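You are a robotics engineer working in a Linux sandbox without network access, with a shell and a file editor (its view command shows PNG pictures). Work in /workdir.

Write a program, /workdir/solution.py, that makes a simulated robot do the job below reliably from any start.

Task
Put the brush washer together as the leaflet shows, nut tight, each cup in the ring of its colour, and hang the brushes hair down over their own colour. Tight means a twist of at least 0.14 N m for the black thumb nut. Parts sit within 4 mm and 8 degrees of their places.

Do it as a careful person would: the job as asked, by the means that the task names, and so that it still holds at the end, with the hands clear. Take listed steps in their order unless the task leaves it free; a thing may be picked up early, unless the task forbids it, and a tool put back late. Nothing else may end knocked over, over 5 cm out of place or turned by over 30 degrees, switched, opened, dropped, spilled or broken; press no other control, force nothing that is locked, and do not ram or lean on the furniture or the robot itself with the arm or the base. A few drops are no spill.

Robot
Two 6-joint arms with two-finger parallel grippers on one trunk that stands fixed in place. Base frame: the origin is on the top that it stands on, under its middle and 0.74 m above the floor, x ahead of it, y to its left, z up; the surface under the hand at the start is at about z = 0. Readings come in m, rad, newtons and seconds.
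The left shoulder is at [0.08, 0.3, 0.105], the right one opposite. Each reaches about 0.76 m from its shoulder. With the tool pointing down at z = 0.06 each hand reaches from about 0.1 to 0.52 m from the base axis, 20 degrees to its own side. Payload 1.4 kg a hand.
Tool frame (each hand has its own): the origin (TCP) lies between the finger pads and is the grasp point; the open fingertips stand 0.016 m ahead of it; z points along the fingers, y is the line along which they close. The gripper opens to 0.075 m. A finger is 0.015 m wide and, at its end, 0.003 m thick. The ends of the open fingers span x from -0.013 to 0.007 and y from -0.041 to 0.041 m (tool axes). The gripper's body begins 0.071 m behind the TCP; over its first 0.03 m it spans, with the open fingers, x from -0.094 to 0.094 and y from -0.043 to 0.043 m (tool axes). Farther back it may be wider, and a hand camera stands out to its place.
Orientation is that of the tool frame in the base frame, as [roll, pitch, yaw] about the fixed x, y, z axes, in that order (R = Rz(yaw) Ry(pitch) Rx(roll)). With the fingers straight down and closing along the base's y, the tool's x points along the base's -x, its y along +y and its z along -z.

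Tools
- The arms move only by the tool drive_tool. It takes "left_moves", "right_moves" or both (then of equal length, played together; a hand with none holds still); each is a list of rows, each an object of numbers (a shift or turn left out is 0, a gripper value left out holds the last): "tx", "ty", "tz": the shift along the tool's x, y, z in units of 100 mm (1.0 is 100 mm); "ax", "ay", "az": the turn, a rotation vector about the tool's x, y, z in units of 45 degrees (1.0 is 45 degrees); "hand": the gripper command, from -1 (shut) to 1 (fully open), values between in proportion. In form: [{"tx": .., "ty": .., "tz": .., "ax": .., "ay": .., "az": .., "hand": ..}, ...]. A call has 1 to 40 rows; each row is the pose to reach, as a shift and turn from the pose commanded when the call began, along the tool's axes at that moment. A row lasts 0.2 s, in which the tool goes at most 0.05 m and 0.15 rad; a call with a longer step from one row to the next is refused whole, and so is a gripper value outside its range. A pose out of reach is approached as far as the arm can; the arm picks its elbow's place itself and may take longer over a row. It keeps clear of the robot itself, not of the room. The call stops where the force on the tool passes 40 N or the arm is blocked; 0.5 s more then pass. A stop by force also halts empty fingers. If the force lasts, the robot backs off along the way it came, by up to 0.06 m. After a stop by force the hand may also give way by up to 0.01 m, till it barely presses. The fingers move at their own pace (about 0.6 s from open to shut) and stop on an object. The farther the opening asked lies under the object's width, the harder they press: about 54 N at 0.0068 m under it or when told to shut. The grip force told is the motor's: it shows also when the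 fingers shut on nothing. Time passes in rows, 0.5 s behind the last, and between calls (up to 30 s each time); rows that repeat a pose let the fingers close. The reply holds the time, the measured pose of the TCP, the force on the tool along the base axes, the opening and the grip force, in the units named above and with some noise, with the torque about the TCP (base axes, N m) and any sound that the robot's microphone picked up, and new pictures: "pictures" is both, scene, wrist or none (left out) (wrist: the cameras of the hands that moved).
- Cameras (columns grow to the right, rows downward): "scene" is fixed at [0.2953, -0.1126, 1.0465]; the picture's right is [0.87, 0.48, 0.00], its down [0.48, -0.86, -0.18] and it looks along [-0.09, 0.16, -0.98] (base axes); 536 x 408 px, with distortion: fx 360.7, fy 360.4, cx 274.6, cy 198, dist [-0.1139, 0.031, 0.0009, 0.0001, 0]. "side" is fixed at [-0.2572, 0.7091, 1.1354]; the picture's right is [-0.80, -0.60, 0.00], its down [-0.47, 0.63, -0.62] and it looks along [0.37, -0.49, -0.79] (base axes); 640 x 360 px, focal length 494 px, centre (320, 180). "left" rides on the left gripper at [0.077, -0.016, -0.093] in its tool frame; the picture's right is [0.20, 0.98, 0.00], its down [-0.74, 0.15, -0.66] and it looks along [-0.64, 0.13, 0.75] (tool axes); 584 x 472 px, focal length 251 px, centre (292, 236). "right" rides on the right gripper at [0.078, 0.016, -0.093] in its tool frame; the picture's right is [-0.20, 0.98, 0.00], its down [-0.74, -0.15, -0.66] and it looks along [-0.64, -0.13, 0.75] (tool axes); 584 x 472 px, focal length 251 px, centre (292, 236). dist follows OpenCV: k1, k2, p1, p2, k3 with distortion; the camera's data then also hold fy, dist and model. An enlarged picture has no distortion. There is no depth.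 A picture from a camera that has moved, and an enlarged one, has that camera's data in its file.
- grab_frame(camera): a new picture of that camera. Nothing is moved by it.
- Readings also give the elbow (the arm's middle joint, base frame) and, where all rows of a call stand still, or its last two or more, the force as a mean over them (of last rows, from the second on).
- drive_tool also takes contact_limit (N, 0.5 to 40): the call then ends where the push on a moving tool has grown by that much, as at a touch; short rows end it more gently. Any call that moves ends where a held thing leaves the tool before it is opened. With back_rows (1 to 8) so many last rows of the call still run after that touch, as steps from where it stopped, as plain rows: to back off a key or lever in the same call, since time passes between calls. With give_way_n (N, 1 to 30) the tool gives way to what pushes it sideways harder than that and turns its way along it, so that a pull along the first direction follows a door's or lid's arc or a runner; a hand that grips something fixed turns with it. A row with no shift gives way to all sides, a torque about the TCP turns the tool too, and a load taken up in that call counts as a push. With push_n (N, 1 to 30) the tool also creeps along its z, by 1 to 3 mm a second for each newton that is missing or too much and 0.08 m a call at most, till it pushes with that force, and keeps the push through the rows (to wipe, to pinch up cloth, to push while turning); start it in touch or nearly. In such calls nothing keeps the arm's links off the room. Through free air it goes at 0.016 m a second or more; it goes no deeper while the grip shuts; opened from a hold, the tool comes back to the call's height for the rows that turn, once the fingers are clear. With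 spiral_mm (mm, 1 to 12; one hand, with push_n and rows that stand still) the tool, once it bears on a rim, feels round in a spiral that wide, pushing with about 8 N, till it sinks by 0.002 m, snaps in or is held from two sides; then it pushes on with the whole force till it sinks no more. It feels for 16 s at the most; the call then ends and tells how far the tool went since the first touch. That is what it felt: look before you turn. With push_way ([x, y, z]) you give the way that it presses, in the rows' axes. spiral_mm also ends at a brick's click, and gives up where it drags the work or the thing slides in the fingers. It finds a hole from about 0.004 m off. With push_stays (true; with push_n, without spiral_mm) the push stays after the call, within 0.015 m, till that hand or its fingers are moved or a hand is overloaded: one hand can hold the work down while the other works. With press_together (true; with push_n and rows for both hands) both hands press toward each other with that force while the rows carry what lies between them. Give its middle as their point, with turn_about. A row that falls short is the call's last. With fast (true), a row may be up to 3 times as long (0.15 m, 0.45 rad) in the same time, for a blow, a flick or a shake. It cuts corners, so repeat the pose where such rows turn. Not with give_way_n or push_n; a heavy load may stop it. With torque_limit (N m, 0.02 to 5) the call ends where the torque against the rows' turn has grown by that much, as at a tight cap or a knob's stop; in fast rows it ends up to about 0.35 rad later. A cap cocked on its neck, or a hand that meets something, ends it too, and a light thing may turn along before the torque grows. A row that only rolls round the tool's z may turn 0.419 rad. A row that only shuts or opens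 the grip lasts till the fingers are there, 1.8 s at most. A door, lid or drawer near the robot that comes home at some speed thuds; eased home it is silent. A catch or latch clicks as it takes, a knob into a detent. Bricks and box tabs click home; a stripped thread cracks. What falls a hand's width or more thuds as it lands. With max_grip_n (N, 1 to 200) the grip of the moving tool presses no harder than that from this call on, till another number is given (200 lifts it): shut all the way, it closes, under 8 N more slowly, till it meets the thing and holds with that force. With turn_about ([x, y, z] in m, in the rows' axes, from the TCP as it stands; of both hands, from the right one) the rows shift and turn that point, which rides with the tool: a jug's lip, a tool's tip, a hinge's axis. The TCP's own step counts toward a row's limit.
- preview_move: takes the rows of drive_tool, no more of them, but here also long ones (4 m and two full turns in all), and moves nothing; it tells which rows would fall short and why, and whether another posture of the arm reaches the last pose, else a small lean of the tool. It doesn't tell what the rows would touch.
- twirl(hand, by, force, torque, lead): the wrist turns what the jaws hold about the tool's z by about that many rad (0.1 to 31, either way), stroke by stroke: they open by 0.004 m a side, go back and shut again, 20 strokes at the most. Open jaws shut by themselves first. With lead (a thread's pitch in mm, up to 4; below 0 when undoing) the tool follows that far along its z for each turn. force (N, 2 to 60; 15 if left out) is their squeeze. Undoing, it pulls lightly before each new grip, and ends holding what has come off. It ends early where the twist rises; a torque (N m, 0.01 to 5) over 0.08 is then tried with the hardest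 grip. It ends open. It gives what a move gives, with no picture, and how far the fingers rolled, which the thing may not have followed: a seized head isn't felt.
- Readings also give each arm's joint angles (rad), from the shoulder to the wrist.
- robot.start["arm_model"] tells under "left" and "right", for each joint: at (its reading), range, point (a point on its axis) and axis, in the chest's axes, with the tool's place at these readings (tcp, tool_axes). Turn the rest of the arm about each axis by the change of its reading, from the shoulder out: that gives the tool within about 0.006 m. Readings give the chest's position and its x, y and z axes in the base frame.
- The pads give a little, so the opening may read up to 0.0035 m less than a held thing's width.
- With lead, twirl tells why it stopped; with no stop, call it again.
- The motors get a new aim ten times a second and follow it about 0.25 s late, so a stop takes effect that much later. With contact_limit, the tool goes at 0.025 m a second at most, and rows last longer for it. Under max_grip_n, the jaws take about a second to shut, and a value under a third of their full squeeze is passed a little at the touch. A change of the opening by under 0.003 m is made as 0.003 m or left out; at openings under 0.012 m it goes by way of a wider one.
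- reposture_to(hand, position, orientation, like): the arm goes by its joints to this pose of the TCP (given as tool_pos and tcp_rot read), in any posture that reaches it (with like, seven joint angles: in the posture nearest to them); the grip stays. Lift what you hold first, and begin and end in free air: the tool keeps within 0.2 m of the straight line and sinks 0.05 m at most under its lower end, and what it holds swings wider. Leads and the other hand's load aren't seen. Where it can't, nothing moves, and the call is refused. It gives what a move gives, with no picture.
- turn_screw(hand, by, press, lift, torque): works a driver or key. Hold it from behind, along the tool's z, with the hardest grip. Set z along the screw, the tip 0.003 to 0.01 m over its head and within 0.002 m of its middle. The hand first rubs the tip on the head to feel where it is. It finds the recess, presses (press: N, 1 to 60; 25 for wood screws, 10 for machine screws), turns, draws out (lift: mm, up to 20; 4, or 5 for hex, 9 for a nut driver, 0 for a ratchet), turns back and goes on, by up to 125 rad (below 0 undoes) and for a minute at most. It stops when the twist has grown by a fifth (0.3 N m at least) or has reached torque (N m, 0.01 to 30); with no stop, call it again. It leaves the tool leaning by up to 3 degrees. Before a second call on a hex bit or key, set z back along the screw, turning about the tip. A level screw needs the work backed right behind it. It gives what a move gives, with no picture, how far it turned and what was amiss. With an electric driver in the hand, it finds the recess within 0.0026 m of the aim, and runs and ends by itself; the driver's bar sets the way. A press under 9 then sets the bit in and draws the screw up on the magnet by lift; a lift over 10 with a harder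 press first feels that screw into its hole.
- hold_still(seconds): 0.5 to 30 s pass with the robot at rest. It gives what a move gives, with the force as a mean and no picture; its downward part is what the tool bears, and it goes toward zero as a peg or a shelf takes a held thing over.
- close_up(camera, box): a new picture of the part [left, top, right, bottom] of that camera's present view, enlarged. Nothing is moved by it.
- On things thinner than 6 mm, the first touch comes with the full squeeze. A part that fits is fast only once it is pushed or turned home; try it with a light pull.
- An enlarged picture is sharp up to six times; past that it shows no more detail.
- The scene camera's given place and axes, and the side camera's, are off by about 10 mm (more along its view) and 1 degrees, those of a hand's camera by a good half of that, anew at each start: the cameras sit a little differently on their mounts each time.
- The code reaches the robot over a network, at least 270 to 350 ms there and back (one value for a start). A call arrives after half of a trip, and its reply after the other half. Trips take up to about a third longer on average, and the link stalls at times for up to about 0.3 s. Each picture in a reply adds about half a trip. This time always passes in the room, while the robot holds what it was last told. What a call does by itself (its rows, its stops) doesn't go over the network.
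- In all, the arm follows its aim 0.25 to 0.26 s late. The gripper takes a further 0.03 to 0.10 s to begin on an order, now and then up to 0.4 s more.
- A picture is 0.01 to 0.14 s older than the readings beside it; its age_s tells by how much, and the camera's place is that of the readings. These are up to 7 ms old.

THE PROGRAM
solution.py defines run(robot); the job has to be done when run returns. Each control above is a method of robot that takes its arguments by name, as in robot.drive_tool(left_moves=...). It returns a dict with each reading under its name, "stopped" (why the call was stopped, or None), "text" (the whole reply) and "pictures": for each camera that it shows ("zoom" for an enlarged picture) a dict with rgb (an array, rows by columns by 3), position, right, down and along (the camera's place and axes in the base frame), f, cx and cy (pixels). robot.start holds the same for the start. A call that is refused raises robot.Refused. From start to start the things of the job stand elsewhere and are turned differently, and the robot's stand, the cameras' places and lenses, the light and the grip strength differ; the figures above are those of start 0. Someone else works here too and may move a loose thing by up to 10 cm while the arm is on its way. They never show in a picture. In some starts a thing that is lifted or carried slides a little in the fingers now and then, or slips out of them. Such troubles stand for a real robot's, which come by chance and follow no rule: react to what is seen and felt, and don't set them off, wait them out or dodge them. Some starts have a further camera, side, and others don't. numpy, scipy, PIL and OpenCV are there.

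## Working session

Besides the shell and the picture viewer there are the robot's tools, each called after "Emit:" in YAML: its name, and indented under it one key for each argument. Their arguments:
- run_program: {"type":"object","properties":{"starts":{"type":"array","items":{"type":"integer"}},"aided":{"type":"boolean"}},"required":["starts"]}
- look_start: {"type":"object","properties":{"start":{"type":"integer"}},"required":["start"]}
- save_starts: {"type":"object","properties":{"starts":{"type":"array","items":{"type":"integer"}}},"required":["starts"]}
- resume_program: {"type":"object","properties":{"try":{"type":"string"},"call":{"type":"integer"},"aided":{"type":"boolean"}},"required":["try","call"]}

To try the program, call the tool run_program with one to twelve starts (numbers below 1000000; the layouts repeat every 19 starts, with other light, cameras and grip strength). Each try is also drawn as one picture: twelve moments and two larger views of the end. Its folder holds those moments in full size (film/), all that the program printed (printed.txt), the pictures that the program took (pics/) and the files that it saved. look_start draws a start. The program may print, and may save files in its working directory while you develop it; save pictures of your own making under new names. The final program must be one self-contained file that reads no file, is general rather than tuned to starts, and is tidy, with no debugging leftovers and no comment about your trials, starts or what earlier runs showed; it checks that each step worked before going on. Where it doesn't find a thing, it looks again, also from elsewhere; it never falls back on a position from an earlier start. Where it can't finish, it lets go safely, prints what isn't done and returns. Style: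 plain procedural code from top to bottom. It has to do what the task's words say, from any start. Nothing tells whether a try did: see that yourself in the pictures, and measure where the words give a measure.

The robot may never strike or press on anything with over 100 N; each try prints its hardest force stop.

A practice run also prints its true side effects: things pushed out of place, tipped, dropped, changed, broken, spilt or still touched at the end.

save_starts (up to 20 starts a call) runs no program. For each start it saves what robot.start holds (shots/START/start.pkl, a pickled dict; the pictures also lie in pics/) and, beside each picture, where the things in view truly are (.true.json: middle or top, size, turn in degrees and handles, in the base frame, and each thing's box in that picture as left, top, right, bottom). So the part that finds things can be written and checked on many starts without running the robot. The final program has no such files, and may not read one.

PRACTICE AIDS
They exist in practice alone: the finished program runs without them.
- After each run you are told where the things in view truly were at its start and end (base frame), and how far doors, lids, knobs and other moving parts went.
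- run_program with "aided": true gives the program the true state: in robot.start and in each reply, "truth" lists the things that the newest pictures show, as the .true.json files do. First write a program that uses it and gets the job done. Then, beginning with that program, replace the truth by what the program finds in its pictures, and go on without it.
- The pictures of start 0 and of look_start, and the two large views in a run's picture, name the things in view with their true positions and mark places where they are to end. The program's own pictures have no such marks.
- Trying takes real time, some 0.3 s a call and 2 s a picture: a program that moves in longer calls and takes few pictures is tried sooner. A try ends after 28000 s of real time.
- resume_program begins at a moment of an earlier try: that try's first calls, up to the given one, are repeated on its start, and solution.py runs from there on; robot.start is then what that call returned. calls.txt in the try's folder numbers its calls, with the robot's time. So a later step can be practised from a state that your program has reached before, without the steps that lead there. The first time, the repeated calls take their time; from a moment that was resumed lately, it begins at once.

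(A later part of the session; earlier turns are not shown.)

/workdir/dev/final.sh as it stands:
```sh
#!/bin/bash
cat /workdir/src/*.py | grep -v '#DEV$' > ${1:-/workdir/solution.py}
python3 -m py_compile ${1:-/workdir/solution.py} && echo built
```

```bash
cd /workdir; dev/final.sh; wc solution.py; grep -n "DEV\|open(\|pickle\|truth" solution.py | head; cp solution.py /tmp/solution_clean_039.py; cat solution.py | sed -n 1,420p
```

```text
built
  2238  13833 107318 solution.py
"""Put the brush washer together and hang the brushes.

Things are found by fitting their outlines to pictures: first with the scene
camera, then from close by with a hand's camera. Each arm is calibrated on its
own fingers and on the washer's base. Lengths are in m and angles in rad,
except in the tables of shapes, which are in mm. Poses are 4 x 4 matrices.
"""
from contextlib import suppress

import cv2
import numpy as np
from scipy.optimize import least_squares
from scipy.spatial import ConvexHull
from scipy.spatial.transform import Rotation

MM = 1e-3
DEG = np.pi / 180
UP = np.array([0.0, 0.0, 1.0])
HANDS = ("left", "right")
COLOURS = ("blue", "red", "yellow")

CELL = {}    # the robot, its scene camera and the random numbers of the planner
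ARMS = {}    # for each hand: calibration, joint angles, opening and what it holds
THINGS = {}  # for each thing: kind, colour, pose and, once fitted in, its seat on the base


class Trouble(Exception):
    """A step did not work as planned."""


# ---------------------------------------------------------------- geometry

def frame(R=np.eye(3), p=np.zeros(3)):
    """Pose from a rotation and a position; either may be a stack."""
    R, p = np.asarray(R), np.asarray(p)
    T = np.zeros(np.broadcast_shapes(R.shape[:-2], p.shape[:-1]) + (4, 4))
    T[..., :3, :3], T[..., :3, 3], T[..., 3, 3] = R, p, 1
    return T


def spin(axis, angle):
    """Rotation about the x, y or z axis (0, 1, 2)."""
    i, j = (axis + 1) % 3, (axis + 2) % 3
    R = np.zeros(np.shape(angle) + (3, 3))
    R[..., axis, axis] = 1
    R[..., i, i] = R[..., j, j] = np.cos(angle)
    R[..., j, i], R[..., i, j] = np.sin(angle), -np.sin(angle)
    return R


def nudge(x):
    """Pose from a shift and a rotation vector."""
    x = np.asarray(x, float)
    return frame(Rotation.from_rotvec(x[..., 3:]).as_matrix(), x[..., :3])


def gap(A, B):
    """Shift and rotation vector that lead from pose A to pose B, in A's axes."""
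    D = np.linalg.inv(A) @ B
    return np.concatenate([D[..., :3, 3], Rotation.from_matrix(D[..., :3, :3]).as_rotvec()], -1)


def carry(T, points):
    """Points given in the frame T, in the frame that T is given in."""
    return np.asarray(points) @ T[:3, :3].T + T[:3, 3]


def shifted(T, shift):
    return frame(p=shift) @ T


def raised(tool, height):
    """The tool's pose moved upward, square to the line along which the fingers close."""
    across = tool[..., :3, 1]
    return shifted(tool, height * unit(UP - across * across[..., 2:]))


def pointing_down(yaw, tilt):
    """Tool axes with the fingers down, tilted away from the hand's camera."""
    return spin(2, yaw) @ np.diag([-1.0, 1.0, -1.0]) @ spin(1, -np.asarray(tilt))


def length(v):
    return np.linalg.norm(v, axis=-1)


def heading(v):
    return np.arctan2(v[..., 1], v[..., 0])


def unit(v):
    return v / length(v)[..., None]


def other_hand(hand):
    return HANDS[1 - HANDS.index(hand)]


def grid_of(*axes):
    """All combinations of the given values, one to a row."""
    return np.stack(np.meshgrid(*axes, indexing="ij"), -1).reshape(-1, len(axes))


# ---------------------------------------------------------------- arm

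SHOULDERS = {"left": np.array([0.06, 0.3, 0.105]), "right": np.array([0.06, -0.3, 0.105])}
LOWEST = np.array([-2.5, -1.536, 0.035, -1.536, -1.536, -2.059])
HIGHEST = np.array([2.5, 2.059, 2.85, 1.536, 1.536, 2.059])
FRICTION = np.array([4, 8, 8, 5, 8, 6]) * 1e-3  # how far each joint trails its command
READY = np.array([0, 0.45, 1.3, 1.4, 0, 0])
RESTS = {"left": np.array([1.85, 0.15, 1.45, 1.35, 0, 0]),
         "right": np.array([-0.9, -0.35, 1.75, 1.25, 0, 0])}
WIDEST = 0.075
STRETCHED = 0.4  # elbow angle under which the arm is too straight for fine work


def links(q):
    """Frames of upper arm, forearm, wrist and tool, from the shoulder's axis."""
    swing, shoulder, elbow, pitch, yaw, roll = np.moveaxis(np.asarray(q), -1, 0)
    upper = frame(spin(2, swing)) @ frame(spin(1, shoulder), [0.02, 0, 0])
    fore = upper @ frame(spin(1, elbow - np.pi / 2), [0, 0, 0.264])
    wrist = fore @ frame(spin(1, pitch), [0.245, 0, 0.06])
    hand = wrist @ frame(spin(2, yaw) @ spin(1, np.pi / 2) @ spin(2, roll), [0.074, 0, 0])
    return upper, fore, wrist, hand @ frame(p=[0.044, 0, 0.1663])


def angles(T):
    """Joint angles for a tool pose from the shoulder's axis; NaN out of reach."""
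    W = T[..., :3, 3] - 0.1663 * T[..., :3, 2] - 0.044 * T[..., :3, 0]
    swing = heading(W)
    R = spin(2, -swing) @ T[..., :3, :3]
    yaw = np.arcsin(np.clip(R[..., 1, 2], -1, 1))
    slope = (np.arctan2(-R[..., 2, 2], R[..., 0, 2]) + np.pi / 2) % (2 * np.pi) - np.pi / 2
    rest = spin(1, -np.pi / 2) @ spin(2, -yaw) @ spin(1, -slope) @ R
    out = length(W[..., :2]) - 0.02 - 0.074 * np.cos(slope)
    high = W[..., 2] + 0.074 * np.sin(slope)
    a, b, d = 0.264, np.hypot(0.245, 0.06), np.hypot(out, high)
    with np.errstate(invalid="ignore"):
        shoulder = np.arctan2(out, high) - np.arccos((a * a + d * d - b * b) / (2 * a * d))
    fore = np.arctan2(a * np.cos(shoulder) - high, out - a * np.sin(shoulder)) + np.arctan2(0.06, 0.245)
    return np.stack([swing, shoulder, fore - shoulder + np.pi / 2, slope - fore, yaw,
                     heading(rest[..., :, 0])], -1)


def tool_pose(hand, q=None):
    """Where the tool truly is at these joint readings (the present ones if left out)."""
    arm = ARMS[hand]
    return shifted(links((arm["q"] if q is None else q) + arm["offsets"])[3], arm["origin"])


def joints_for(hand, T):
    """The joint readings at which the tool truly has this pose."""
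    return angles(shifted(T, -ARMS[hand]["origin"])) - ARMS[hand]["offsets"]


def joint_room(q):
    """Angle to the nearest joint limit."""
    return np.nan_to_num(np.minimum(q - LOWEST, HIGHEST - q).min(-1), nan=-1)


def take_readings(reply):
    for hand in HANDS:
        R = Rotation.from_euler("xyz", reply[hand + "_tcp_rot"]).as_matrix()
        ARMS[hand]["q"] = angles(frame(R, reply[hand + "_tool_pos"] - SHOULDERS[hand]))
        ARMS[hand]["width"] = reply[hand + "_width"]
        ARMS[hand]["squeeze"] = reply[hand + "_finger_force"]
        ARMS[hand]["posture"] = list(reply[hand + "_joint angles"])
    return reply


def forget_aim(hand):
    """After a stop the commanded pose lies about where the tool has got to."""
    ARMS[hand].update(aim=ARMS[hand]["q"], way=np.zeros(6))


def in_short_steps(aims, stride):
    """The rows of joint angles after the first, with more put in where a step is too long for one row."""
    steps = gap(links(aims[:-1])[3], links(aims[1:])[3])
    counts = np.maximum(length(steps[:, :3]) / 0.045, length(steps[:, 3:]) / 0.135) // stride + 1
    return np.vstack([np.linspace(a, b, int(count) + 1)[1:] for a, b, count in zip(aims, aims[1:], counts)])


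def drive(hand, aims, opening=None, **limits):
    """Command these joint angles, one set to a row. Returns why it ended early, or None."""
    arm = ARMS[hand]
    aims = in_short_steps(np.vstack([arm["aim"], np.clip(aims, LOWEST, HIGHEST)]), 3 if "fast" in limits else 1)
    for first in range(0, len(aims), 40):
        part = aims[first:first + 40]
        steps = gap(links(arm["aim"])[3], links(part)[3]) / ([0.1] * 3 + [45 * DEG] * 3)
        rows = [dict(zip(("tx", "ty", "tz", "ax", "ay", "az"), step.tolist())) for step in steps]
        if opening is not None:
            rows = [dict(row, hand=float(2 * opening / WIDEST - 1)) for row in rows]
        try:
            reply = take_readings(CELL["robot"].drive_tool(**{hand + "_moves": rows}, **limits))
        except CELL["robot"].Refused as refusal:
            raise Trouble(f"a move of the {hand} arm was refused: {refusal}")
        arm["aim"] = part[-1]
        behind = gap(links(arm["q"])[3], links(arm["aim"])[3])
        short = "out of reach" in reply["text"] or length(behind[:3]) > 0.03 or length(behind[3:]) > 0.08
        if reply["stopped"] or short:
            forget_aim(hand)
            return reply["stopped"] or "the arm fell short"
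    return None


def follow(hand, path, opening=None, **limits):
    """Move through these joint angles, leading each joint by what its friction holds it back."""
    arm = ARMS[hand]
    if joint_room(np.array(path)).min() < -0.06:
        raise Trouble("the pose is out of reach")
    aims, last = [], arm["q"]
    for q in path:
        moving = np.abs(q - last) > 0.0015
        arm["way"] = np.where(moving, np.sign(q - last), arm["way"])
        last = np.where(moving, q, last)
        aims.append(q + FRICTION * arm["way"])
    return drive(hand, np.array(aims), opening, **limits)


def joint_line(a, b, pace=1.0):
    """Joint angles from a to b, in steps that fit into one row each."""
    poses = links(np.linspace(a, b, 21))[3]
    steps = gap(poses[:-1], poses[1:])
    count = 20 * max(length(steps[:, :3]).max() / 0.035, length(steps[:, 3:]).max() / 0.105) / pace
    return np.linspace(a, b, int(count) + 2)[1:]


def straight_line(hand, start, goal, step=0.008):
    """Joint angles that take the tool along a straight line."""
    way = gap(start, goal)
    count = int(max(length(way[:3]) / step, length(way[3:]) / 0.06)) + 1
    return joints_for(hand, start @ nudge(np.outer(np.arange(1, count + 1) / count, way)))


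def slide(hand, goal, step=0.008, **limits):
    """Move the tool straight to the goal. Returns why it ended early, or None."""
    return follow(hand, straight_line(hand, tool_pose(hand), goal, step), **limits)


def settle(hand, goal, within, blocked=np.inf):
    """Slide down to the goal, and come in anew until the readings agree with it.

    within: the miss allowed, in mm along x, y and z. blocked: a miss in height that means something is in the way.
    """
    for tries_left in (3, 2, 1, 0):
        stop = slide(hand, goal, 0.006)
        miss = (tool_pose(hand)[:3, 3] - goal[:3, 3]) / MM
        if stop or not tries_left or (np.abs(miss) < within).all() or miss[2] > blocked:
            return
        arm = ARMS[hand]
        arm["aim"] = arm["aim"] + max(0.4, 1 - 3 / length(miss)) * (arm["q"] - joints_for(hand, goal))
        slide(hand, raised(goal, 0.005), 0.006)


def renew_aim(hand):
    """Command the present pose outright: rows count from the commanded pose, which drifts from call to call."""
    arm = ARMS[hand]
    q = np.clip(arm["q"], LOWEST + 0.02, HIGHEST - 0.02)
    T = shifted(links(q)[3], SHOULDERS[hand])
    with suppress(CELL["robot"].Refused):
        take_readings(CELL["robot"].reposture_to(
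            hand=hand, position=T[:3, 3].tolist(), like=arm["posture"],
            orientation=Rotation.from_matrix(T[:3, :3]).as_euler("xyz").tolist()))
        arm["aim"] = q


def set_fingers(hand, opening, force=200):
    drive(hand, np.array([ARMS[hand]["aim"]] * 2), opening, max_grip_n=force)
    return ARMS[hand]["width"]


# ---------------------------------------------------------------- shapes and clearance

def tube(inner, outer, bottom, top, at=np.eye(4)):
    return at, True, np.array([inner, outer, bottom, top]) * MM


def block(half_x, half_y, bottom, top, at=np.eye(4)):
    return at, False, np.array([half_x, half_y, bottom, top]) * MM


def around(k, radius=0.0):
    """Frame on the k-th of the washer's three spokes."""
    return frame(spin(2, k * 120 * DEG)) @ frame(p=[radius * MM, 0, 0])


HEADROOM = 0.045  # on its way the arm keeps over whatever may stand on the table
LEAFLET_LEAN = frame(spin(1, 30 * DEG))
SOLIDS = {
    "base": [tube(0, 91.6, 0, 12), tube(8.5, 17, 12, 36)] + [tube(28, 32, 12, 18.5, around(k, 52)) for k in range(3)],
    "cup": [tube(25, 27, 0, 45), tube(0, 26, 0, 4)],
    "grid": [tube(0, 22, 0, 6), tube(0, 3, 6, 40), tube(0, 6, 40, 54)],
    "post": [tube(0, 8, 3, 94), tube(0, 6, 94, 111), tube(0, 3, 111, 126)],
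    "hanger": [tube(6.5, 16.5, 0, 20)] + [block(13, 9, 0, 9.5, around(k, 28)) for k in range(3)]
    + [block(12, 27, 0, 10, around(k, 52)) for k in range(3)],
    "nut": [tube(0, 13.5, 6, 16), tube(0, 8, 0, 6)],
    "brush": [tube(0, 4, 10, 24), tube(0, 5, 24, 140), tube(0, 9.5, 71.5, 76.5), tube(0, 3, 140, 170)],
    "leaflet": [block(5, 215, 0, 325, LEAFLET_LEAN)],
}
# Balls (x, y, z, radius) that enclose a thing while it is carried.
BULK = {
    "cup": [[14 * np.cos(a), 14 * np.sin(a), z, 16] for a in np.arange(6) * 60 * DEG for z in (13, 32)],
    "grid": [[15 * np.cos(a), 15 * np.sin(a), 5, 9] for a in np.arange(6) * 60 * DEG] + [[0, 0, 25, 6]],
    "post": [[0, 0, z, 9] for z in range(8, 125, 11)],
    "hanger": [[*(spin(2, k * 120 * DEG) @ [x, y, 7]), 13] for k in range(3)
               for x, y in ((10, 0), (30, 0), (52, 0), (52, 18), (52, -18))],
    "nut": [[0, 0, 10, 14]],
    "brush": [[0, 0, z, 6] for z in range(5, 170, 8)],
}
# One finger, layer by layer: z, from x, to x, thickness.
FINGER = [(14.5, -6.2, 6.2, 3), (10.5, -10, 6.5, 3.6), (6, -13, 7, 4.2), (1, -17, 7, 4.8), (-4.5, -21, 7.5, 5.4),
          (-11, -25, 8, 6), (-18, -30, 8, 9), (-27, -37, 8, 13), (-38, -53, 8, 17.5), (-50, -76, 9, 23),
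          (-62, -94, 12, 27)]
FINGER_BALLS = np.array([[x, t / 2, z, t / 2] for z, a, b, t in FINGER
                         for x in np.linspace(a + t / 2, b - t / 2, int((b - a) / max(t, 5)) + 1)]) * MM
PALM_BALLS = np.array([[x, y, -77, 19] for x in (-78, -53, -28, -4) for y in (-32, -11, 11, 32)]
                      + [[-44, 0, -112, 38], [-44, 0, -140, 38], [-44, 0, -166, 42]]) * MM
ROUGH_HAND = np.array([[-44, 0, -166, 44], [-44, 0, -120, 44], [-65, 0, -70, 50], [-15, 0, -70, 54],
                       [-8, 0, -15, 48]]) * MM
LINK_BALLS = [np.array(balls) * MM for balls in (
    [[0, 0, z, 42] for z in (70, 120, 170, 220, 264)],
    [[x, 0, 60, 42] for x in (40, 90, 140, 190)],
    [[0, 0, 0, 50], [35, 0, 40, 42], [74, 0, 60, 44]])]


def hand_balls(hand, opening, camera=True):
    """Balls that fill the hand, in the tool's frame; the fingers' come first."""
    finger = FINGER_BALLS + [0, opening / 2, 0, 0]
    balls = [finger, finger * [1, -1, 1, 1], PALM_BALLS]
    if camera:
        lens = ARMS[hand]["mount"][:3, 3]
        balls += [np.c_[np.linspace([-0.015, 0, -0.125], lens, 6)[1:], [0.009] * 4 + [0.023]]]
    return np.concatenate(balls)


def rough_balls(hand, q):
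    """A few large balls that enclose the arm with its hand and camera."""
    lens = ARMS[hand]["told_mount"][:3, 3]
    return robot_balls(hand, q, np.r_[ROUGH_HAND, [[*lens, 0.032], [0.025, 0, -0.11, 0.025]]], as_read=True)


def room_between_arms(hand, q, other_q=None):
    """Least distance from the arm, at each row of q, to the other one (as it stands, if left out)."""
    other = other_hand(hand)
    return room_between(rough_balls(hand, q), rough_balls(other, ARMS[other]["q"] if other_q is None else other_q))


def room_between(a, b):
    """Least distance between two sets of balls; either may be a stack of sets."""
    a, b = a[..., :, None, :], b[..., None, :, :]
    return (length(a[..., :3] - b[..., :3]) - a[..., 3] - b[..., 3]).min((-1, -2))


def placed_balls(T, balls):
    """Balls given in the frame T, or in each of a stack of frames."""
    centres = balls[:, :3] @ np.swapaxes(T[..., :3, :3], -1, -2) + T[..., None, :3, 3]
    return np.concatenate([centres, np.broadcast_to(balls[:, 3:], centres.shape[:-1] + (1,))], -1)


def robot_balls(hand, q, balls, as_read=False):
    """The arm's own balls and the given ones of its hand: where they truly are, or where the robot takes them to be."""
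    offsets, origin = (0, SHOULDERS[hand]) if as_read else (ARMS[hand]["offsets"], ARMS[hand]["origin"])
    frames = [shifted(T, origin) for T in links(q + offsets)]
    return np.concatenate([placed_balls(T, b) for T, b in zip(frames, LINK_BALLS + [balls])], -2)


def solids_of(kind, pose):
    return [(pose @ at, round_, size) for at, round_, size in SOLIDS[kind]]


def lowest_point(kind, pose):
    """Height of the thing's lowest point, for a pose or a stack of them."""
    up = pose[..., 2, 2].clip(-1, 1)
    return pose[..., 2, 3] + np.min([np.minimum(bottom * up, top * up) - radius * np.sqrt(1 - up ** 2)
                                     for _, round_, (_, radius, bottom, top) in SOLIDS[kind] if round_], 0)


def room_of(name, poses):
    """Least distance from the thing, at each of these poses, to all others."""
    balls = placed_balls(poses, np.array(BULK[THINGS[name]["kind"]]) * MM)
    free = np.min([distance_to(solid, balls[..., :3].reshape(-1, 3)) for solid in known_solids([name])], 0)
    return (free.reshape(balls.shape[:-1]) - balls[..., 3]).min(-1)


def body_of(kind, pose):
    """Points that span the thing."""
    corners = [carry(at, grid_of([-(b if round_ else a), b if round_ else a], [-b, b], [bottom, top]))
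               for at, round_, (a, b, bottom, top) in solids_of(kind, pose)]
    return np.vstack(corners)


def fixed_solids():
    """Camera mast and the arms' feet, as wide as the robot itself keeps clear of them."""
    solids = [tube(0, 58, 0, 80), tube(0, 42, 0, 620, frame(spin(1, -17 * DEG))),
              block(80, 60, 540, 720, frame(p=[-0.11, 0, 0]))]
    return solids + [tube(0, 72, 0, 150, frame(p=SHOULDERS[hand] * [1, 1, 0])) for hand in HANDS]


def loose_solids(without=()):
    """The things of the job, the rack under the brushes and whatever else the hands have felt on the table."""
    solids = CELL["rack"] + CELL["felt"]
    for name, thing in THINGS.items():
        if thing["pose"] is not None and name not in without:
            solids += solids_of(thing["kind"], thing["pose"])
    return solids


def known_solids(without=()):
    return fixed_solids() + loose_solids(without)


def solids_round(name):
    """The known solids but for those that would move with this thing."""
    return known_solids([name] + [other for other, thing in THINGS.items() if name == "base" and thing["seated"]])


def distance_to(solid, points):
    at, round_, (a, b, bottom, top) = solid
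    x, y, z = ((points - at[:3, 3]) @ at[:3, :3]).T
    if round_:
```

Emit:
run_program:
  starts: [153,156,157,158,159,160,161,162,163,164,165,166]

```text
start 153: the program ran to its end; ended at 1477 s after 677 calls; force stops 0; side effects: none; picture: runs/040_start153/film.png
truly, at the start (base frame, m): brush washer base middle [0.29, 0.099, 0.018], turned -94.0 degrees; blue rinsing cup middle [0.316, -0.062, 0.023], turned -96.0 degrees; rinsing grid middle [0.104, -0.088, 0.027], turned -24.0 degrees; blue ringed brush middle [0.309, 0.304, 0.022], turned -99.0 degrees; blue ringed brush middle [0.323, 0.396, 0.022], turned -99.0 degrees; red rinsing cup middle [0.393, -0.068, 0.023], turned -90.0 degrees; rinsing grid middle [0.232, -0.087, 0.027], turned 57.0 degrees; red ringed brush middle [0.299, 0.243, 0.022], turned -99.0 degrees; red ringed brush middle [0.318, 0.366, 0.022], turned -99.0 degrees; yellow rinsing cup middle [0.102, 0.072, 0.023], turned -96.0 degrees; rinsing grid middle [0.4, -0.187, 0.027], turned -147.0 degrees; yellow ringed brush middle [0.304, 0.274, 0.022], turned -99.0 degrees; yellow ringed brush middle [0.313, 0.335, 0.022], turned -99.0 degrees; hexagonal post middle [0.427, 0.115, 0.008], turned 91.0 degrees; three-armed hanger middle [0.503, 0.334, 0.01], turned 95.0 degrees; black thumb nut middle [0.444, 0.009, 0.008], turned -129.0 degrees
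truly, at the end (base frame, m): brush washer base middle [0.29, 0.099, 0.018], turned -94.0 degrees; blue rinsing cup middle [0.342, 0.096, 0.035], turned -130.0 degrees; rinsing grid middle [0.26, 0.056, 0.043], turned 63.0 degrees; blue ringed brush middle [0.343, 0.11, 0.129], turned -4.0 degrees; blue ringed brush middle [0.34, 0.08, 0.129], turned 114.0 degrees; red rinsing cup middle [0.267, 0.145, 0.035], turned -19.0 degrees; rinsing grid middle [0.266, 0.146, 0.043], turned 83.0 degrees; red ringed brush middle [0.281, 0.152, 0.129], turned 1.0 degrees; red ringed brush middle [0.254, 0.14, 0.129], turned 88.0 degrees; yellow rinsing cup middle [0.261, 0.055, 0.035], turned -85.0 degrees; rinsing grid middle [0.343, 0.096, 0.043], turned -1.0 degrees; yellow ringed brush middle [0.273, 0.049, 0.129], turned 90.0 degrees; yellow ringed brush middle [0.249, 0.065, 0.129], turned 85.0 degrees; hexagonal post middle [0.29, 0.099, 0.075], turned 26.0 degrees; three-armed hanger middle [0.288, 0.103, 0.116], turned 25.0 degrees; black thumb nut middle [0.29, 0.099, 0.134], turned -148.0 degrees
Trying to fit in the blue cup: the fingers have not got the blue cup.
Trying to fit in the blue cup: the blue cup is not where it was.
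Trying to fit in the blue cup: the blue cup has been moved.
All done.

start 156: the program ran to its end; ended at 1470 s after 668 calls; force stops 0; side effects: none; picture: runs/040_start156/film.png
truly, at the start (base frame, m): brush washer base middle [0.281, 0.055, 0.018], turned -95.0 degrees; blue rinsing cup middle [0.113, 0.013, 0.023], turned 81.0 degrees; rinsing grid middle [0.436, -0.271, 0.027], turned -43.0 degrees; blue ringed brush middle [0.232, 0.265, 0.022], turned -79.0 degrees; blue ringed brush middle [0.213, 0.356, 0.022], turned -79.0 degrees; red rinsing cup middle [0.369, -0.177, 0.023], turned -93.0 degrees; rinsing grid middle [0.281, -0.134, 0.027], turned 133.0 degrees; red ringed brush middle [0.244, 0.204, 0.022], turned -79.0 degrees; red ringed brush middle [0.22, 0.326, 0.022], turned -79.0 degrees; yellow rinsing cup middle [0.074, -0.085, 0.023], turned 157.0 degrees; rinsing grid middle [0.141, -0.232, 0.027], turned -61.0 degrees; yellow ringed brush middle [0.238, 0.234, 0.022], turned -79.0 degrees; yellow ringed brush middle [0.226, 0.295, 0.022], turned -79.0 degrees; hexagonal post middle [0.423, 0.063, 0.008], turned 102.0 degrees; three-armed hanger middle [0.442, 0.334, 0.01], turned -67.0 degrees; black thumb nut middle [0.455, -0.132, 0.008], turned 108.0 degrees
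truly, at the end (base frame, m): brush washer base middle [0.261, 0.008, 0.018], turned -95.0 degrees; blue rinsing cup middle [0.312, 0.004, 0.035], turned -102.0 degrees; rinsing grid middle [0.23, -0.034, 0.043], turned 59.0 degrees; blue ringed brush middle [0.314, 0.019, 0.129], turned -36.0 degrees; blue ringed brush middle [0.312, -0.011, 0.129], turned -153.0 degrees; red rinsing cup middle [0.238, 0.055, 0.035], turned -96.0 degrees; rinsing grid middle [0.312, 0.005, 0.043], turned 84.0 degrees; red ringed brush middle [0.225, 0.048, 0.129], turned 76.0 degrees; red ringed brush middle [0.252, 0.062, 0.129], turned 23.0 degrees; yellow rinsing cup middle [0.232, -0.034, 0.035], turned -162.0 degrees; rinsing grid middle [0.237, 0.056, 0.043], turned -94.0 degrees; yellow ringed brush middle [0.22, -0.026, 0.129], turned 84.0 degrees; yellow ringed brush middle [0.244, -0.044, 0.129], turned 139.0 degrees; hexagonal post middle [0.261, 0.008, 0.075], turned 85.0 degrees; three-armed hanger middle [0.265, 0.008, 0.116], turned -94.0 degrees; black thumb nut middle [0.261, 0.008, 0.134], turned -179.0 degrees
All done.

start 157: the program ran to its end; ended at 1406 s after 639 calls; force stops 0; side effects: none; picture: runs/040_start157/film.png
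truly, at the start (base frame, m): brush washer base middle [0.279, 0.049, 0.018], turned -96.0 degrees; blue rinsing cup middle [0.197, -0.138, 0.023], turned -21.0 degrees; rinsing grid middle [0.133, 0.013, 0.027], turned -16.0 degrees; blue ringed brush middle [0.22, 0.253, 0.022], turned -96.0 degrees; blue ringed brush middle [0.229, 0.346, 0.022], turned -96.0 degrees; red rinsing cup middle [0.373, -0.11, 0.023], turned 16.0 degrees; rinsing grid middle [0.289, -0.116, 0.027], turned 122.0 degrees; red ringed brush middle [0.214, 0.191, 0.022], turned -96.0 degrees; red ringed brush middle [0.226, 0.315, 0.022], turned -96.0 degrees; yellow rinsing cup middle [0.126, 0.11, 0.023], turned 113.0 degrees; rinsing grid middle [0.423, -0.205, 0.027], turned 41.0 degrees; yellow ringed brush middle [0.217, 0.222, 0.022], turned -96.0 degrees; yellow ringed brush middle [0.223, 0.284, 0.022], turned -96.0 degrees; hexagonal post middle [0.43, 0.1, 0.008], turned 101.0 degrees; three-armed hanger middle [0.471, 0.343, 0.01], turned 63.0 degrees; black thumb nut middle [0.515, 0.214, 0.008], turned -105.0 degrees
truly, at the end (base frame, m): brush washer base middle [0.279, 0.049, 0.018], turned -96.0 degrees; blue rinsing cup middle [0.331, 0.044, 0.035], turned 130.0 degrees; rinsing grid middle [0.33, 0.043, 0.043], turned -22.0 degrees; blue ringed brush middle [0.332, 0.06, 0.129], turned 24.0 degrees; blue ringed brush middle [0.329, 0.03, 0.129], turned -63.0 degrees; red rinsing cup middle [0.257, 0.097, 0.035], turned 41.0 degrees; rinsing grid middle [0.258, 0.097, 0.043], turned 56.0 degrees; red ringed brush middle [0.27, 0.103, 0.129], turned -4.0 degrees; red ringed brush middle [0.243, 0.09, 0.129], turned 55.0 degrees; yellow rinsing cup middle [0.248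, 0.008, 0.035], turned -163.0 degrees; rinsing grid middle [0.248, 0.008, 0.043], turned 35.0 degrees; yellow ringed brush middle [0.261, -0.002, 0.129], turned 143.0 degrees; yellow ringed brush middle [0.236, 0.015, 0.129], turned 142.0 degrees; hexagonal post middle [0.279, 0.049, 0.075], turned 84.0 degrees; three-armed hanger middle [0.277, 0.053, 0.116], turned 25.0 degrees; black thumb nut middle [0.279, 0.049, 0.134], turned -140.0 degrees
Trying to fit in the blue cup: the fingers have not got the blue cup.
Trying to fit in the blue cup: the blue cup is not where it was.
All done.

start 158: the program ran to its end; ended at 1426 s after 641 calls; force stops 0; side effects: none; picture: runs/040_start158/film.png
truly, at the start (base frame, m): brush washer base middle [0.337, 0.105, 0.018], turned -85.0 degrees; blue rinsing cup middle [0.322, -0.047, 0.023], turned -116.0 degrees; rinsing grid middle [0.105, 0.032, 0.027], turned -34.0 degrees; blue ringed brush middle [0.298, 0.318, 0.022], turned -94.0 degrees; blue ringed brush middle [0.304, 0.411, 0.022], turned -94.0 degrees; red rinsing cup middle [0.458, -0.11, 0.023], turned 139.0 degrees; rinsing grid middle [0.304, -0.16, 0.027], turned 120.0 degrees; red ringed brush middle [0.294, 0.256, 0.022], turned -94.0 degrees; red ringed brush middle [0.302, 0.38, 0.022], turned -94.0 degrees; yellow rinsing cup middle [0.189, 0.075, 0.023], turned 82.0 degrees; rinsing grid middle [0.184, -0.063, 0.027], turned -26.0 degrees; yellow ringed brush middle [0.296, 0.287, 0.022], turned -94.0 degrees; yellow ringed brush middle [0.3, 0.349, 0.022], turned -94.0 degrees; hexagonal post middle [0.469, 0.121, 0.008], turned 92.0 degrees; three-armed hanger middle [0.571, 0.338, 0.01], turned -51.0 degrees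; black thumb nut middle [0.392, -0.037, 0.008], turned 67.0 degrees
truly, at the end (base frame, m): brush washer base middle [0.337, 0.105, 0.018], turned -85.0 degrees; blue rinsing cup middle [0.389, 0.109, 0.035], turned 39.0 degrees; rinsing grid middle [0.316, 0.057, 0.043], turned 46.0 degrees; blue ringed brush middle [0.388, 0.125, 0.129], turned 7.0 degrees; blue ringed brush middle [0.39, 0.095, 0.129], turned 127.0 degrees; red rinsing cup middle [0.308, 0.147, 0.035], turned 158.0 degrees; rinsing grid middle [0.308, 0.148, 0.043], turned 81.0 degrees; red ringed brush middle [0.319, 0.156, 0.129], turned 9.0 degrees; red ringed brush middle [0.295, 0.138, 0.129], turned 105.0 degrees; yellow rinsing cup middle [0.316, 0.058, 0.035], turned -137.0 degrees; rinsing grid middle [0.39, 0.108, 0.043], turned -110.0 degrees; yellow ringed brush middle [0.303, 0.063, 0.129], turned 104.0 degrees; yellow ringed brush middle [0.331, 0.051, 0.129], turned 103.0 degrees; hexagonal post middle [0.337, 0.105, 0.075], turned 34.0 degrees; three-armed hanger middle [0.342, 0.105, 0.116], turned -84.0 degrees; black thumb nut middle [0.337, 0.105, 0.134], turned -17.0 degrees
All done.

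start 159: the program ran to its end; ended at 1449 s after 669 calls; force stops 0; side effects: none; picture: runs/040_start159/film.png
truly, at the start (base frame, m): brush washer base middle [0.326, 0.193, 0.018], turned -87.0 degrees; blue rinsing cup middle [0.176, 0.102, 0.023], turned 146.0 degrees; rinsing grid middle [0.267, -0.066, 0.027], turned 8.0 degrees; blue ringed brush middle [0.212, 0.407, 0.022], turned -76.0 degrees; blue ringed brush middle [0.19, 0.497, 0.022], turned -76.0 degrees; red rinsing cup middle [0.355, 0.047, 0.023], turned 70.0 degrees; rinsing grid middle [0.369, -0.07, 0.027], turned 97.0 degrees; red ringed brush middle [0.227, 0.347, 0.022], turned -76.0 degrees; red ringed brush middle [0.198, 0.467, 0.022], turned -76.0 degrees; yellow rinsing cup middle [0.179, 0.0, 0.023], turned 94.0 degrees; rinsing grid middle [0.473, -0.061, 0.027], turned -87.0 degrees; yellow ringed brush middle [0.22, 0.377, 0.022], turned -76.0 degrees; yellow ringed brush middle [0.205, 0.437, 0.022], turned -76.0 degrees; hexagonal post middle [0.479, 0.222, 0.008], turned 112.0 degrees; three-armed hanger middle [0.6, 0.482, 0.01], turned -35.0 degrees; black thumb nut middle [0.467, 0.045, 0.008], turned -11.0 degrees
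truly, at the end (base frame, m): brush washer base middle [0.326, 0.193, 0.018], turned -87.0 degrees; blue rinsing cup middle [0.377, 0.195, 0.035], turned 58.0 degrees; rinsing grid middle [0.297, 0.236, 0.043], turned -35.0 degrees; blue ringed brush middle [0.377, 0.211, 0.129], turned 2.0 degrees; blue ringed brush middle [0.379, 0.181, 0.129], turned 122.0 degrees; red rinsing cup middle [0.298, 0.237, 0.035], turned 71.0 degrees; rinsing grid middle [0.378, 0.194, 0.043], turned 83.0 degrees; red ringed brush middle [0.311, 0.245, 0.129], turned 122.0 degrees; red ringed brush middle [0.285, 0.229, 0.129], turned 33.0 degrees; yellow rinsing cup middle [0.301, 0.147, 0.035], turned 132.0 degrees; rinsing grid middle [0.302, 0.149, 0.043], turned -100.0 degrees; yellow ringed brush middle [0.314, 0.14, 0.129], turned 82.0 degrees; yellow ringed brush middle [0.288, 0.154, 0.129], turned 110.0 degrees; hexagonal post middle [0.326, 0.193, 0.075], turned -87.0 degrees; three-armed hanger middle [0.33, 0.193, 0.116], turned -88.0 degrees; black thumb nut middle [0.326, 0.193, 0.134], turned 49.0 degrees
Trying to fit in the yellow cup: the yellow cup is not where it was.
All done.

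start 160: the program ran to its end; ended at 1478 s after 687 calls; force stops 0; side effects: none; picture: runs/040_start160/film.png
truly, at the start (base frame, m): brush washer base middle [0.325, 0.05, 0.018], turned -90.0 degrees; blue rinsing cup middle [0.096, 0.042, 0.023], turned -110.0 degrees; rinsing grid middle [0.176, -0.123, 0.027], turned -83.0 degrees; blue ringed brush middle [0.265, 0.267, 0.022], turned -99.0 degrees; blue ringed brush middle [0.28, 0.359, 0.022], turned -99.0 degrees; red rinsing cup middle [0.419, -0.163, 0.023], turned 177.0 degrees; rinsing grid middle [0.463, -0.066, 0.027], turned -154.0 degrees; red ringed brush middle [0.255, 0.206, 0.022], turned -99.0 degrees; red ringed brush middle [0.275, 0.328, 0.022], turned -99.0 degrees; yellow rinsing cup middle [0.326, -0.217, 0.023], turned 58.0 degrees; rinsing grid middle [0.461, -0.25, 0.027], turned 85.0 degrees; yellow ringed brush middle [0.26, 0.236, 0.022], turned -99.0 degrees; yellow ringed brush middle [0.27, 0.298, 0.022], turned -99.0 degrees; hexagonal post middle [0.49, 0.136, 0.008], turned 107.0 degrees; three-armed hanger middle [0.579, 0.31, 0.01], turned -97.0 degrees; black thumb nut middle [0.184, -0.011, 0.008], turned 109.0 degrees
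truly, at the end (base frame, m): brush washer base middle [0.325, 0.05, 0.018], turned -90.0 degrees; blue rinsing cup middle [0.377, 0.049, 0.035], turned 70.0 degrees; rinsing grid middle [0.3, 0.095, 0.043], turned -69.0 degrees; blue ringed brush middle [0.377, 0.034, 0.129], turned -171.0 degrees; blue ringed brush middle [0.378, 0.064, 0.129], turned 0.0 degrees; red rinsing cup middle [0.299, 0.096, 0.035], turned 70.0 degrees; rinsing grid middle [0.297, 0.005, 0.043], turned -140.0 degrees; red ringed brush middle [0.286, 0.089, 0.129], turned 91.0 degrees; red ringed brush middle [0.313, 0.103, 0.129], turned -32.0 degrees; yellow rinsing cup middle [0.299, 0.005, 0.035], turned 42.0 degrees; rinsing grid middle [0.378, 0.049, 0.043], turned 54.0 degrees; yellow ringed brush middle [0.286, 0.014, 0.129], turned 99.0 degrees; yellow ringed brush middle [0.311, -0.002, 0.129], turned 148.0 degrees; hexagonal post middle [0.325, 0.05, 0.075], turned -30.0 degrees; three-armed hanger middle [0.33, 0.05, 0.116], turned -91.0 degrees; black thumb nut middle [0.325, 0.05, 0.134], turned 79.0 degrees
All done.

start 161: the program ran to its end; ended at 1465 s after 673 calls; force stops 0; side effects: none; picture: runs/040_start161/film.png
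truly, at the start (base frame, m): brush washer base middle [0.299, 0.055, 0.018], turned -94.0 degrees; blue rinsing cup middle [0.167, -0.201, 0.023], turned 113.0 degrees; rinsing grid middle [0.281, -0.157, 0.027], turned 64.0 degrees; blue ringed brush middle [0.353, 0.251, 0.022], turned -89.0 degrees; blue ringed brush middle [0.352, 0.344, 0.022], turned -89.0 degrees; red rinsing cup middle [0.388, -0.176, 0.023], turned -9.0 degrees; rinsing grid middle [0.106, -0.027, 0.027], turned 97.0 degrees; red ringed brush middle [0.354, 0.189, 0.022], turned -89.0 degrees; red ringed brush middle [0.352, 0.313, 0.022], turned -89.0 degrees; yellow rinsing cup middle [0.461, -0.283, 0.023], turned -68.0 degrees; rinsing grid middle [0.364, -0.093, 0.027], turned -3.0 degrees; yellow ringed brush middle [0.354, 0.22, 0.022], turned -89.0 degrees; yellow ringed brush middle [0.353, 0.282, 0.022], turned -89.0 degrees; hexagonal post middle [0.455, 0.038, 0.008], turned 96.0 degrees; three-armed hanger middle [0.581, 0.315, 0.01], turned 77.0 degrees; black thumb nut middle [0.453, -0.096, 0.008], turned -153.0 degrees
truly, at the end (base frame, m): brush washer base middle [0.299, 0.055, 0.018], turned -94.0 degrees; blue rinsing cup middle [0.35, 0.052, 0.035], turned -84.0 degrees; rinsing grid middle [0.275, 0.1, 0.043], turned -29.0 degrees; blue ringed brush middle [0.351, 0.065, 0.129], turned -5.0 degrees; blue ringed brush middle [0.349, 0.035, 0.129], turned 114.0 degrees; red rinsing cup middle [0.276, 0.1, 0.035], turned -41.0 degrees; rinsing grid middle [0.269, 0.011, 0.043], turned 155.0 degrees; red ringed brush middle [0.29, 0.108, 0.129], turned -4.0 degrees; red ringed brush middle [0.263, 0.095, 0.129], turned 82.0 degrees; yellow rinsing cup middle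 [0.269, 0.011, 0.035], turned 94.0 degrees; rinsing grid middle [0.35, 0.052, 0.043], turned 130.0 degrees; yellow ringed brush middle [0.257, 0.021, 0.129], turned 96.0 degrees; yellow ringed brush middle [0.281, 0.004, 0.129], turned 100.0 degrees; hexagonal post middle [0.299, 0.054, 0.075], turned 86.0 degrees; three-armed hanger middle [0.297, 0.059, 0.116], turned 25.0 degrees; black thumb nut middle [0.299, 0.054, 0.134], turned -140.0 degrees
All done.

start 162: the program ran to its end; ended at 1410 s after 644 calls; force stops 0; side effects: none; picture: runs/040_start162/film.png
truly, at the start (base frame, m): brush washer base middle [0.329, 0.106, 0.018], turned -88.0 degrees; blue rinsing cup middle [0.18, 0.036, 0.023], turned 179.0 degrees; rinsing grid middle [0.256, -0.047, 0.027], turned 156.0 degrees; blue ringed brush middle [0.283, 0.303, 0.022], turned -87.0 degrees; blue ringed brush middle [0.278, 0.396, 0.022], turned -87.0 degrees; red rinsing cup middle [0.434, -0.04, 0.023], turned 101.0 degrees; rinsing grid middle [0.137, -0.232, 0.027], turned -23.0 degrees; red ringed brush middle [0.287, 0.241, 0.022], turned -87.0 degrees; red ringed brush middle [0.28, 0.365, 0.022], turned -87.0 degrees; yellow rinsing cup middle [0.071, 0.084, 0.023], turned 63.0 degrees; rinsing grid middle [0.341, -0.088, 0.027], turned 53.0 degrees; yellow ringed brush middle [0.285, 0.272, 0.022], turned -87.0 degrees; yellow ringed brush middle [0.281, 0.334, 0.022], turned -87.0 degrees; hexagonal post middle [0.495, 0.159, 0.008], turned 88.0 degrees; three-armed hanger middle [0.51, 0.356, 0.01], turned -163.0 degrees; black thumb nut middle [0.161, 0.182, 0.008], turned 94.0 degrees
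truly, at the end (base frame, m): brush washer base middle [0.329, 0.106, 0.018], turned -88.0 degrees; blue rinsing cup middle [0.381, 0.108, 0.035], turned -150.0 degrees; rinsing grid middle [0.301, 0.15, 0.043], turned 159.0 degrees; blue ringed brush middle [0.382, 0.093, 0.129], turned 1.0 degrees; blue ringed brush middle [0.38, 0.124, 0.129], turned 2.0 degrees; red rinsing cup middle [0.302, 0.151, 0.035], turned 89.0 degrees; rinsing grid middle [0.305, 0.061, 0.043], turned -66.0 degrees; red ringed brush middle [0.289, 0.142, 0.129], turned 103.0 degrees; red ringed brush middle [0.313, 0.158, 0.129], turned 6.0 degrees; yellow rinsing cup middle [0.304, 0.06, 0.035], turned 139.0 degrees; rinsing grid middle [0.38, 0.107, 0.043], turned 39.0 degrees; yellow ringed brush middle [0.318, 0.053, 0.129], turned 102.0 degrees; yellow ringed brush middle [0.291, 0.066, 0.129], turned 102.0 degrees; hexagonal post middle [0.329, 0.106, 0.075], turned 32.0 degrees; three-armed hanger middle [0.327, 0.102, 0.116], turned 153.0 degrees; black thumb nut middle [0.329, 0.106, 0.134], turned 23.0 degrees
All done.

start 163: the program ran to its end; ended at 1420 s after 643 calls; force stops 0; side effects: none; picture: runs/040_start163/film.png
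truly, at the start (base frame, m): brush washer base middle [0.253, 0.104, 0.018], turned -88.0 degrees; blue rinsing cup middle [0.307, -0.053, 0.023], turned 82.0 degrees; rinsing grid middle [0.387, -0.095, 0.027], turned 109.0 degrees; blue ringed brush middle [0.267, 0.304, 0.022], turned -77.0 degrees; blue ringed brush middle [0.245, 0.395, 0.022], turned -77.0 degrees; red rinsing cup middle [0.343, -0.183, 0.023], turned 81.0 degrees; rinsing grid middle [0.416, -0.003, 0.027], turned 13.0 degrees; red ringed brush middle [0.281, 0.244, 0.022], turned -77.0 degrees; red ringed brush middle [0.252, 0.365, 0.022], turned -77.0 degrees; yellow rinsing cup middle [0.124, -0.1, 0.023], turned -177.0 degrees; rinsing grid middle [0.472, -0.195, 0.027], turned -150.0 degrees; yellow ringed brush middle [0.274, 0.274, 0.022], turned -77.0 degrees; yellow ringed brush middle [0.259, 0.334, 0.022], turned -77.0 degrees; hexagonal post middle [0.467, 0.139, 0.008], turned 115.0 degrees; three-armed hanger middle [0.559, 0.394, 0.01], turned -119.0 degrees; black thumb nut middle [0.461, -0.084, 0.008], turned -4.0 degrees
truly, at the end (base frame, m): brush washer base middle [0.253, 0.104, 0.018], turned -88.0 degrees; blue rinsing cup middle [0.304, 0.106, 0.035], turned -49.0 degrees; rinsing grid middle [0.229, 0.058, 0.043], turned 173.0 degrees; blue ringed brush middle [0.305, 0.089, 0.129], turned 0.0 degrees; blue ringed brush middle [0.305, 0.12, 0.129], turned 2.0 degrees; red rinsing cup middle [0.226, 0.148, 0.035], turned -96.0 degrees; rinsing grid middle [0.303, 0.106, 0.043], turned -72.0 degrees; red ringed brush middle [0.214, 0.141, 0.129], turned 91.0 degrees; red ringed brush middle [0.24, 0.156, 0.129], turned 0.0 degrees; yellow rinsing cup middle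 [0.228, 0.058, 0.035], turned -143.0 degrees; rinsing grid middle [0.225, 0.147, 0.043], turned -157.0 degrees; yellow ringed brush middle [0.241, 0.051, 0.129], turned 93.0 degrees; yellow ringed brush middle [0.215, 0.066, 0.129], turned 104.0 degrees; hexagonal post middle [0.253, 0.104, 0.075], turned -88.0 degrees; three-armed hanger middle [0.251, 0.1, 0.116], turned 150.0 degrees; black thumb nut middle [0.253, 0.104, 0.134], turned -29.0 degrees
Trying to fit in the blue cup: the blue cup is not where it was.
All done.

start 164: the program ran to its end; ended at 1391 s after 646 calls; force stops 0; side effects: none; picture: runs/040_start164/film.png
truly, at the start (base frame, m): brush washer base middle [0.325, 0.1, 0.018], turned -90.0 degrees; blue rinsing cup middle [0.376, -0.043, 0.023], turned -3.0 degrees; rinsing grid middle [0.289, -0.156, 0.027], turned -90.0 degrees; blue ringed brush middle [0.305, 0.286, 0.022], turned -95.0 degrees; blue ringed brush middle [0.313, 0.378, 0.022], turned -95.0 degrees; red rinsing cup middle [0.398, -0.124, 0.023], turned -163.0 degrees; rinsing grid middle [0.152, 0.055, 0.027], turned 79.0 degrees; red ringed brush middle [0.3, 0.224, 0.022], turned -95.0 degrees; red ringed brush middle [0.311, 0.348, 0.022], turned -95.0 degrees; yellow rinsing cup middle [0.092, -0.1, 0.023], turned -148.0 degrees; rinsing grid middle [0.489, -0.151, 0.027], turned -161.0 degrees; yellow ringed brush middle [0.303, 0.255, 0.022], turned -95.0 degrees; yellow ringed brush middle [0.308, 0.317, 0.022], turned -95.0 degrees; hexagonal post middle [0.489, 0.044, 0.008], turned 80.0 degrees; three-armed hanger middle [0.495, 0.359, 0.01], turned -86.0 degrees; black thumb nut middle [0.163, -0.022, 0.008], turned 125.0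 degrees
truly, at the end (base frame, m): brush washer base middle [0.325, 0.1, 0.018], turned -90.0 degrees; blue rinsing cup middle [0.377, 0.1, 0.035], turned -32.0 degrees; rinsing grid middle [0.298, 0.056, 0.043], turned 16.0 degrees; blue ringed brush middle [0.377, 0.114, 0.129], turned 1.0 degrees; blue ringed brush middle [0.377, 0.084, 0.129], turned -13.0 degrees; red rinsing cup middle [0.3, 0.144, 0.035], turned 167.0 degrees; rinsing grid middle [0.3, 0.144, 0.043], turned 65.0 degrees; red ringed brush middle [0.312, 0.153, 0.129], turned -1.0 degrees; red ringed brush middle [0.287, 0.138, 0.129], turned 95.0 degrees; yellow rinsing cup middle [0.299, 0.055, 0.035], turned -103.0 degrees; rinsing grid middle [0.379, 0.1, 0.043], turned -85.0 degrees; yellow ringed brush middle [0.311, 0.048, 0.129], turned 93.0 degrees; yellow ringed brush middle [0.285, 0.064, 0.129], turned 99.0 degrees; hexagonal post middle [0.325, 0.1, 0.075], turned -89.0 degrees; three-armed hanger middle [0.329, 0.1, 0.116], turned -91.0 degrees; black thumb nut middle [0.325, 0.1, 0.134], turned 25.0 degrees
All done.

start 165: the program ran to its end; ended at 1388 s after 622 calls; force stops 0; side effects: none; picture: runs/040_start165/film.png
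truly, at the start (base frame, m): brush washer base middle [0.283, 0.056, 0.018], turned -86.0 degrees; blue rinsing cup middle [0.099, 0.026, 0.023], turned -92.0 degrees; rinsing grid middle [0.067, -0.106, 0.027], turned -157.0 degrees; blue ringed brush middle [0.229, 0.269, 0.022], turned -79.0 degrees; blue ringed brush middle [0.211, 0.361, 0.022], turned -79.0 degrees; red rinsing cup middle [0.403, -0.107, 0.023], turned 17.0 degrees; rinsing grid middle [0.222, -0.16, 0.027], turned 41.0 degrees; red ringed brush middle [0.241, 0.209, 0.022], turned -79.0 degrees; red ringed brush middle [0.217, 0.33, 0.022], turned -79.0 degrees; yellow rinsing cup middle [0.341, -0.237, 0.023], turned -180.0 degrees; rinsing grid middle [0.403, -0.328, 0.027], turned -102.0 degrees; yellow ringed brush middle [0.235, 0.239, 0.022], turned -79.0 degrees; yellow ringed brush middle [0.223, 0.3, 0.022], turned -79.0 degrees; hexagonal post middle [0.415, 0.023, 0.008], turned 86.0 degrees; three-armed hanger middle [0.44, 0.291, 0.01], turned 172.0 degrees; black thumb nut middle [0.202, -0.074, 0.008], turned 98.0 degrees
truly, at the end (base frame, m): brush washer base middle [0.283, 0.056, 0.018], turned -86.0 degrees; blue rinsing cup middle [0.334, 0.059, 0.035], turned 2.0 degrees; rinsing grid middle [0.258, 0.009, 0.043], turned -123.0 degrees; blue ringed brush middle [0.335, 0.043, 0.129], turned -4.0 degrees; blue ringed brush middle [0.334, 0.074, 0.129], turned -61.0 degrees; red rinsing cup middle [0.254, 0.099, 0.035], turned -128.0 degrees; rinsing grid middle [0.253, 0.1, 0.043], turned 45.0 degrees; red ringed brush middle [0.268, 0.108, 0.129], turned -11.0 degrees; red ringed brush middle [0.242, 0.092, 0.129], turned 82.0 degrees; yellow rinsing cup middle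 [0.259, 0.01, 0.035], turned -161.0 degrees; rinsing grid middle [0.334, 0.06, 0.043], turned -127.0 degrees; yellow ringed brush middle [0.272, 0.004, 0.129], turned 92.0 degrees; yellow ringed brush middle [0.246, 0.017, 0.129], turned 114.0 degrees; hexagonal post middle [0.283, 0.056, 0.075], turned -27.0 degrees; three-armed hanger middle [0.281, 0.06, 0.116], turned 32.0 degrees; black thumb nut middle [0.283, 0.056, 0.134], turned 42.0 degrees
All done.

start 166: the program ran to its end; ended at 1698 s after 761 calls; force stops 0; side effects: fr short1 tipped; fr short1 was pushed out of place; picture: runs/040_start166/film.png
truly, at the start (base frame, m): brush washer base middle [0.322, 0.105, 0.018], turned -86.0 degrees; blue rinsing cup middle [0.346, -0.076, 0.023], turned 77.0 degrees; rinsing grid middle [0.249, -0.171, 0.027], turned 22.0 degrees; blue ringed brush middle [0.269, 0.31, 0.022], turned -90.0 degrees; blue ringed brush middle [0.27, 0.403, 0.022], turned -90.0 degrees; red rinsing cup middle [0.47, -0.128, 0.023], turned -83.0 degrees; rinsing grid middle [0.458, -0.266, 0.027], turned -91.0 degrees; red ringed brush middle [0.269, 0.248, 0.022], turned -90.0 degrees; red ringed brush middle [0.27, 0.372, 0.022], turned -90.0 degrees; yellow rinsing cup middle [0.138, 0.023, 0.023], turned -124.0 degrees; rinsing grid middle [0.399, -0.155, 0.027], turned 86.0 degrees; yellow ringed brush middle [0.269, 0.279, 0.022], turned -90.0 degrees; yellow ringed brush middle [0.27, 0.341, 0.022], turned -90.0 degrees; hexagonal post middle [0.486, 0.068, 0.008], turned 100.0 degrees; three-armed hanger middle [0.527, 0.355, 0.01], turned 130.0 degrees; black thumb nut middle [0.242, -0.08, 0.008], turned 77.0 degrees
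truly, at the end (base frame, m): brush washer base middle [0.322, 0.105, 0.018], turned -86.0 degrees; blue rinsing cup middle [0.373, 0.109, 0.035], turned -4.0 degrees; rinsing grid middle [0.293, 0.149, 0.043], turned 27.0 degrees; blue ringed brush middle [0.375, 0.093, 0.129], turned -159.0 degrees; blue ringed brush middle [0.373, 0.123, 0.129], turned 3.0 degrees; red rinsing cup middle [0.292, 0.149, 0.035], turned 13.0 degrees; rinsing grid middle [0.373, 0.11, 0.043], turned -55.0 degrees; red ringed brush middle [0.306, 0.157, 0.129], turned 3.0 degrees; red ringed brush middle [0.281, 0.14, 0.129], turned 103.0 degrees; yellow rinsing cup middle [0.298, 0.058, 0.035], turned -14.0 degrees; rinsing grid middle [0.298, 0.059, 0.043], turned 76.0 degrees; yellow ringed brush middle [0.285, 0.065, 0.129], turned 44.0 degrees; yellow ringed brush middle [0.312, 0.051, 0.129], turned -120.0 degrees; hexagonal post middle [0.322, 0.105, 0.075], turned 34.0 degrees; three-armed hanger middle [0.32, 0.101, 0.116], turned 153.0 degrees; black thumb nut middle [0.322, 0.105, 0.134], turned 117.0 degrees
Trying to fit in the post: the fingers met something on their way down to the post.
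Trying to fit in the post: the fingers met something on their way down to the post.
Trying to fit in the post: the fingers met something on their way down to the post.
Trying to fit in the hanger: the hanger has slipped out of the fingers.
Trying to fit in the first yellow brush: the fingers met something on their way down to the first yellow brush.
Trying to fit in the first yellow brush: the fingers met something on their way down to the first yellow brush.
Trying to fit in the first yellow brush: the fingers met something on their way down to the first yellow brush.
Trying to fit in the first yellow brush: the fingers met something on their way down to the first yellow brush.
All done.
```

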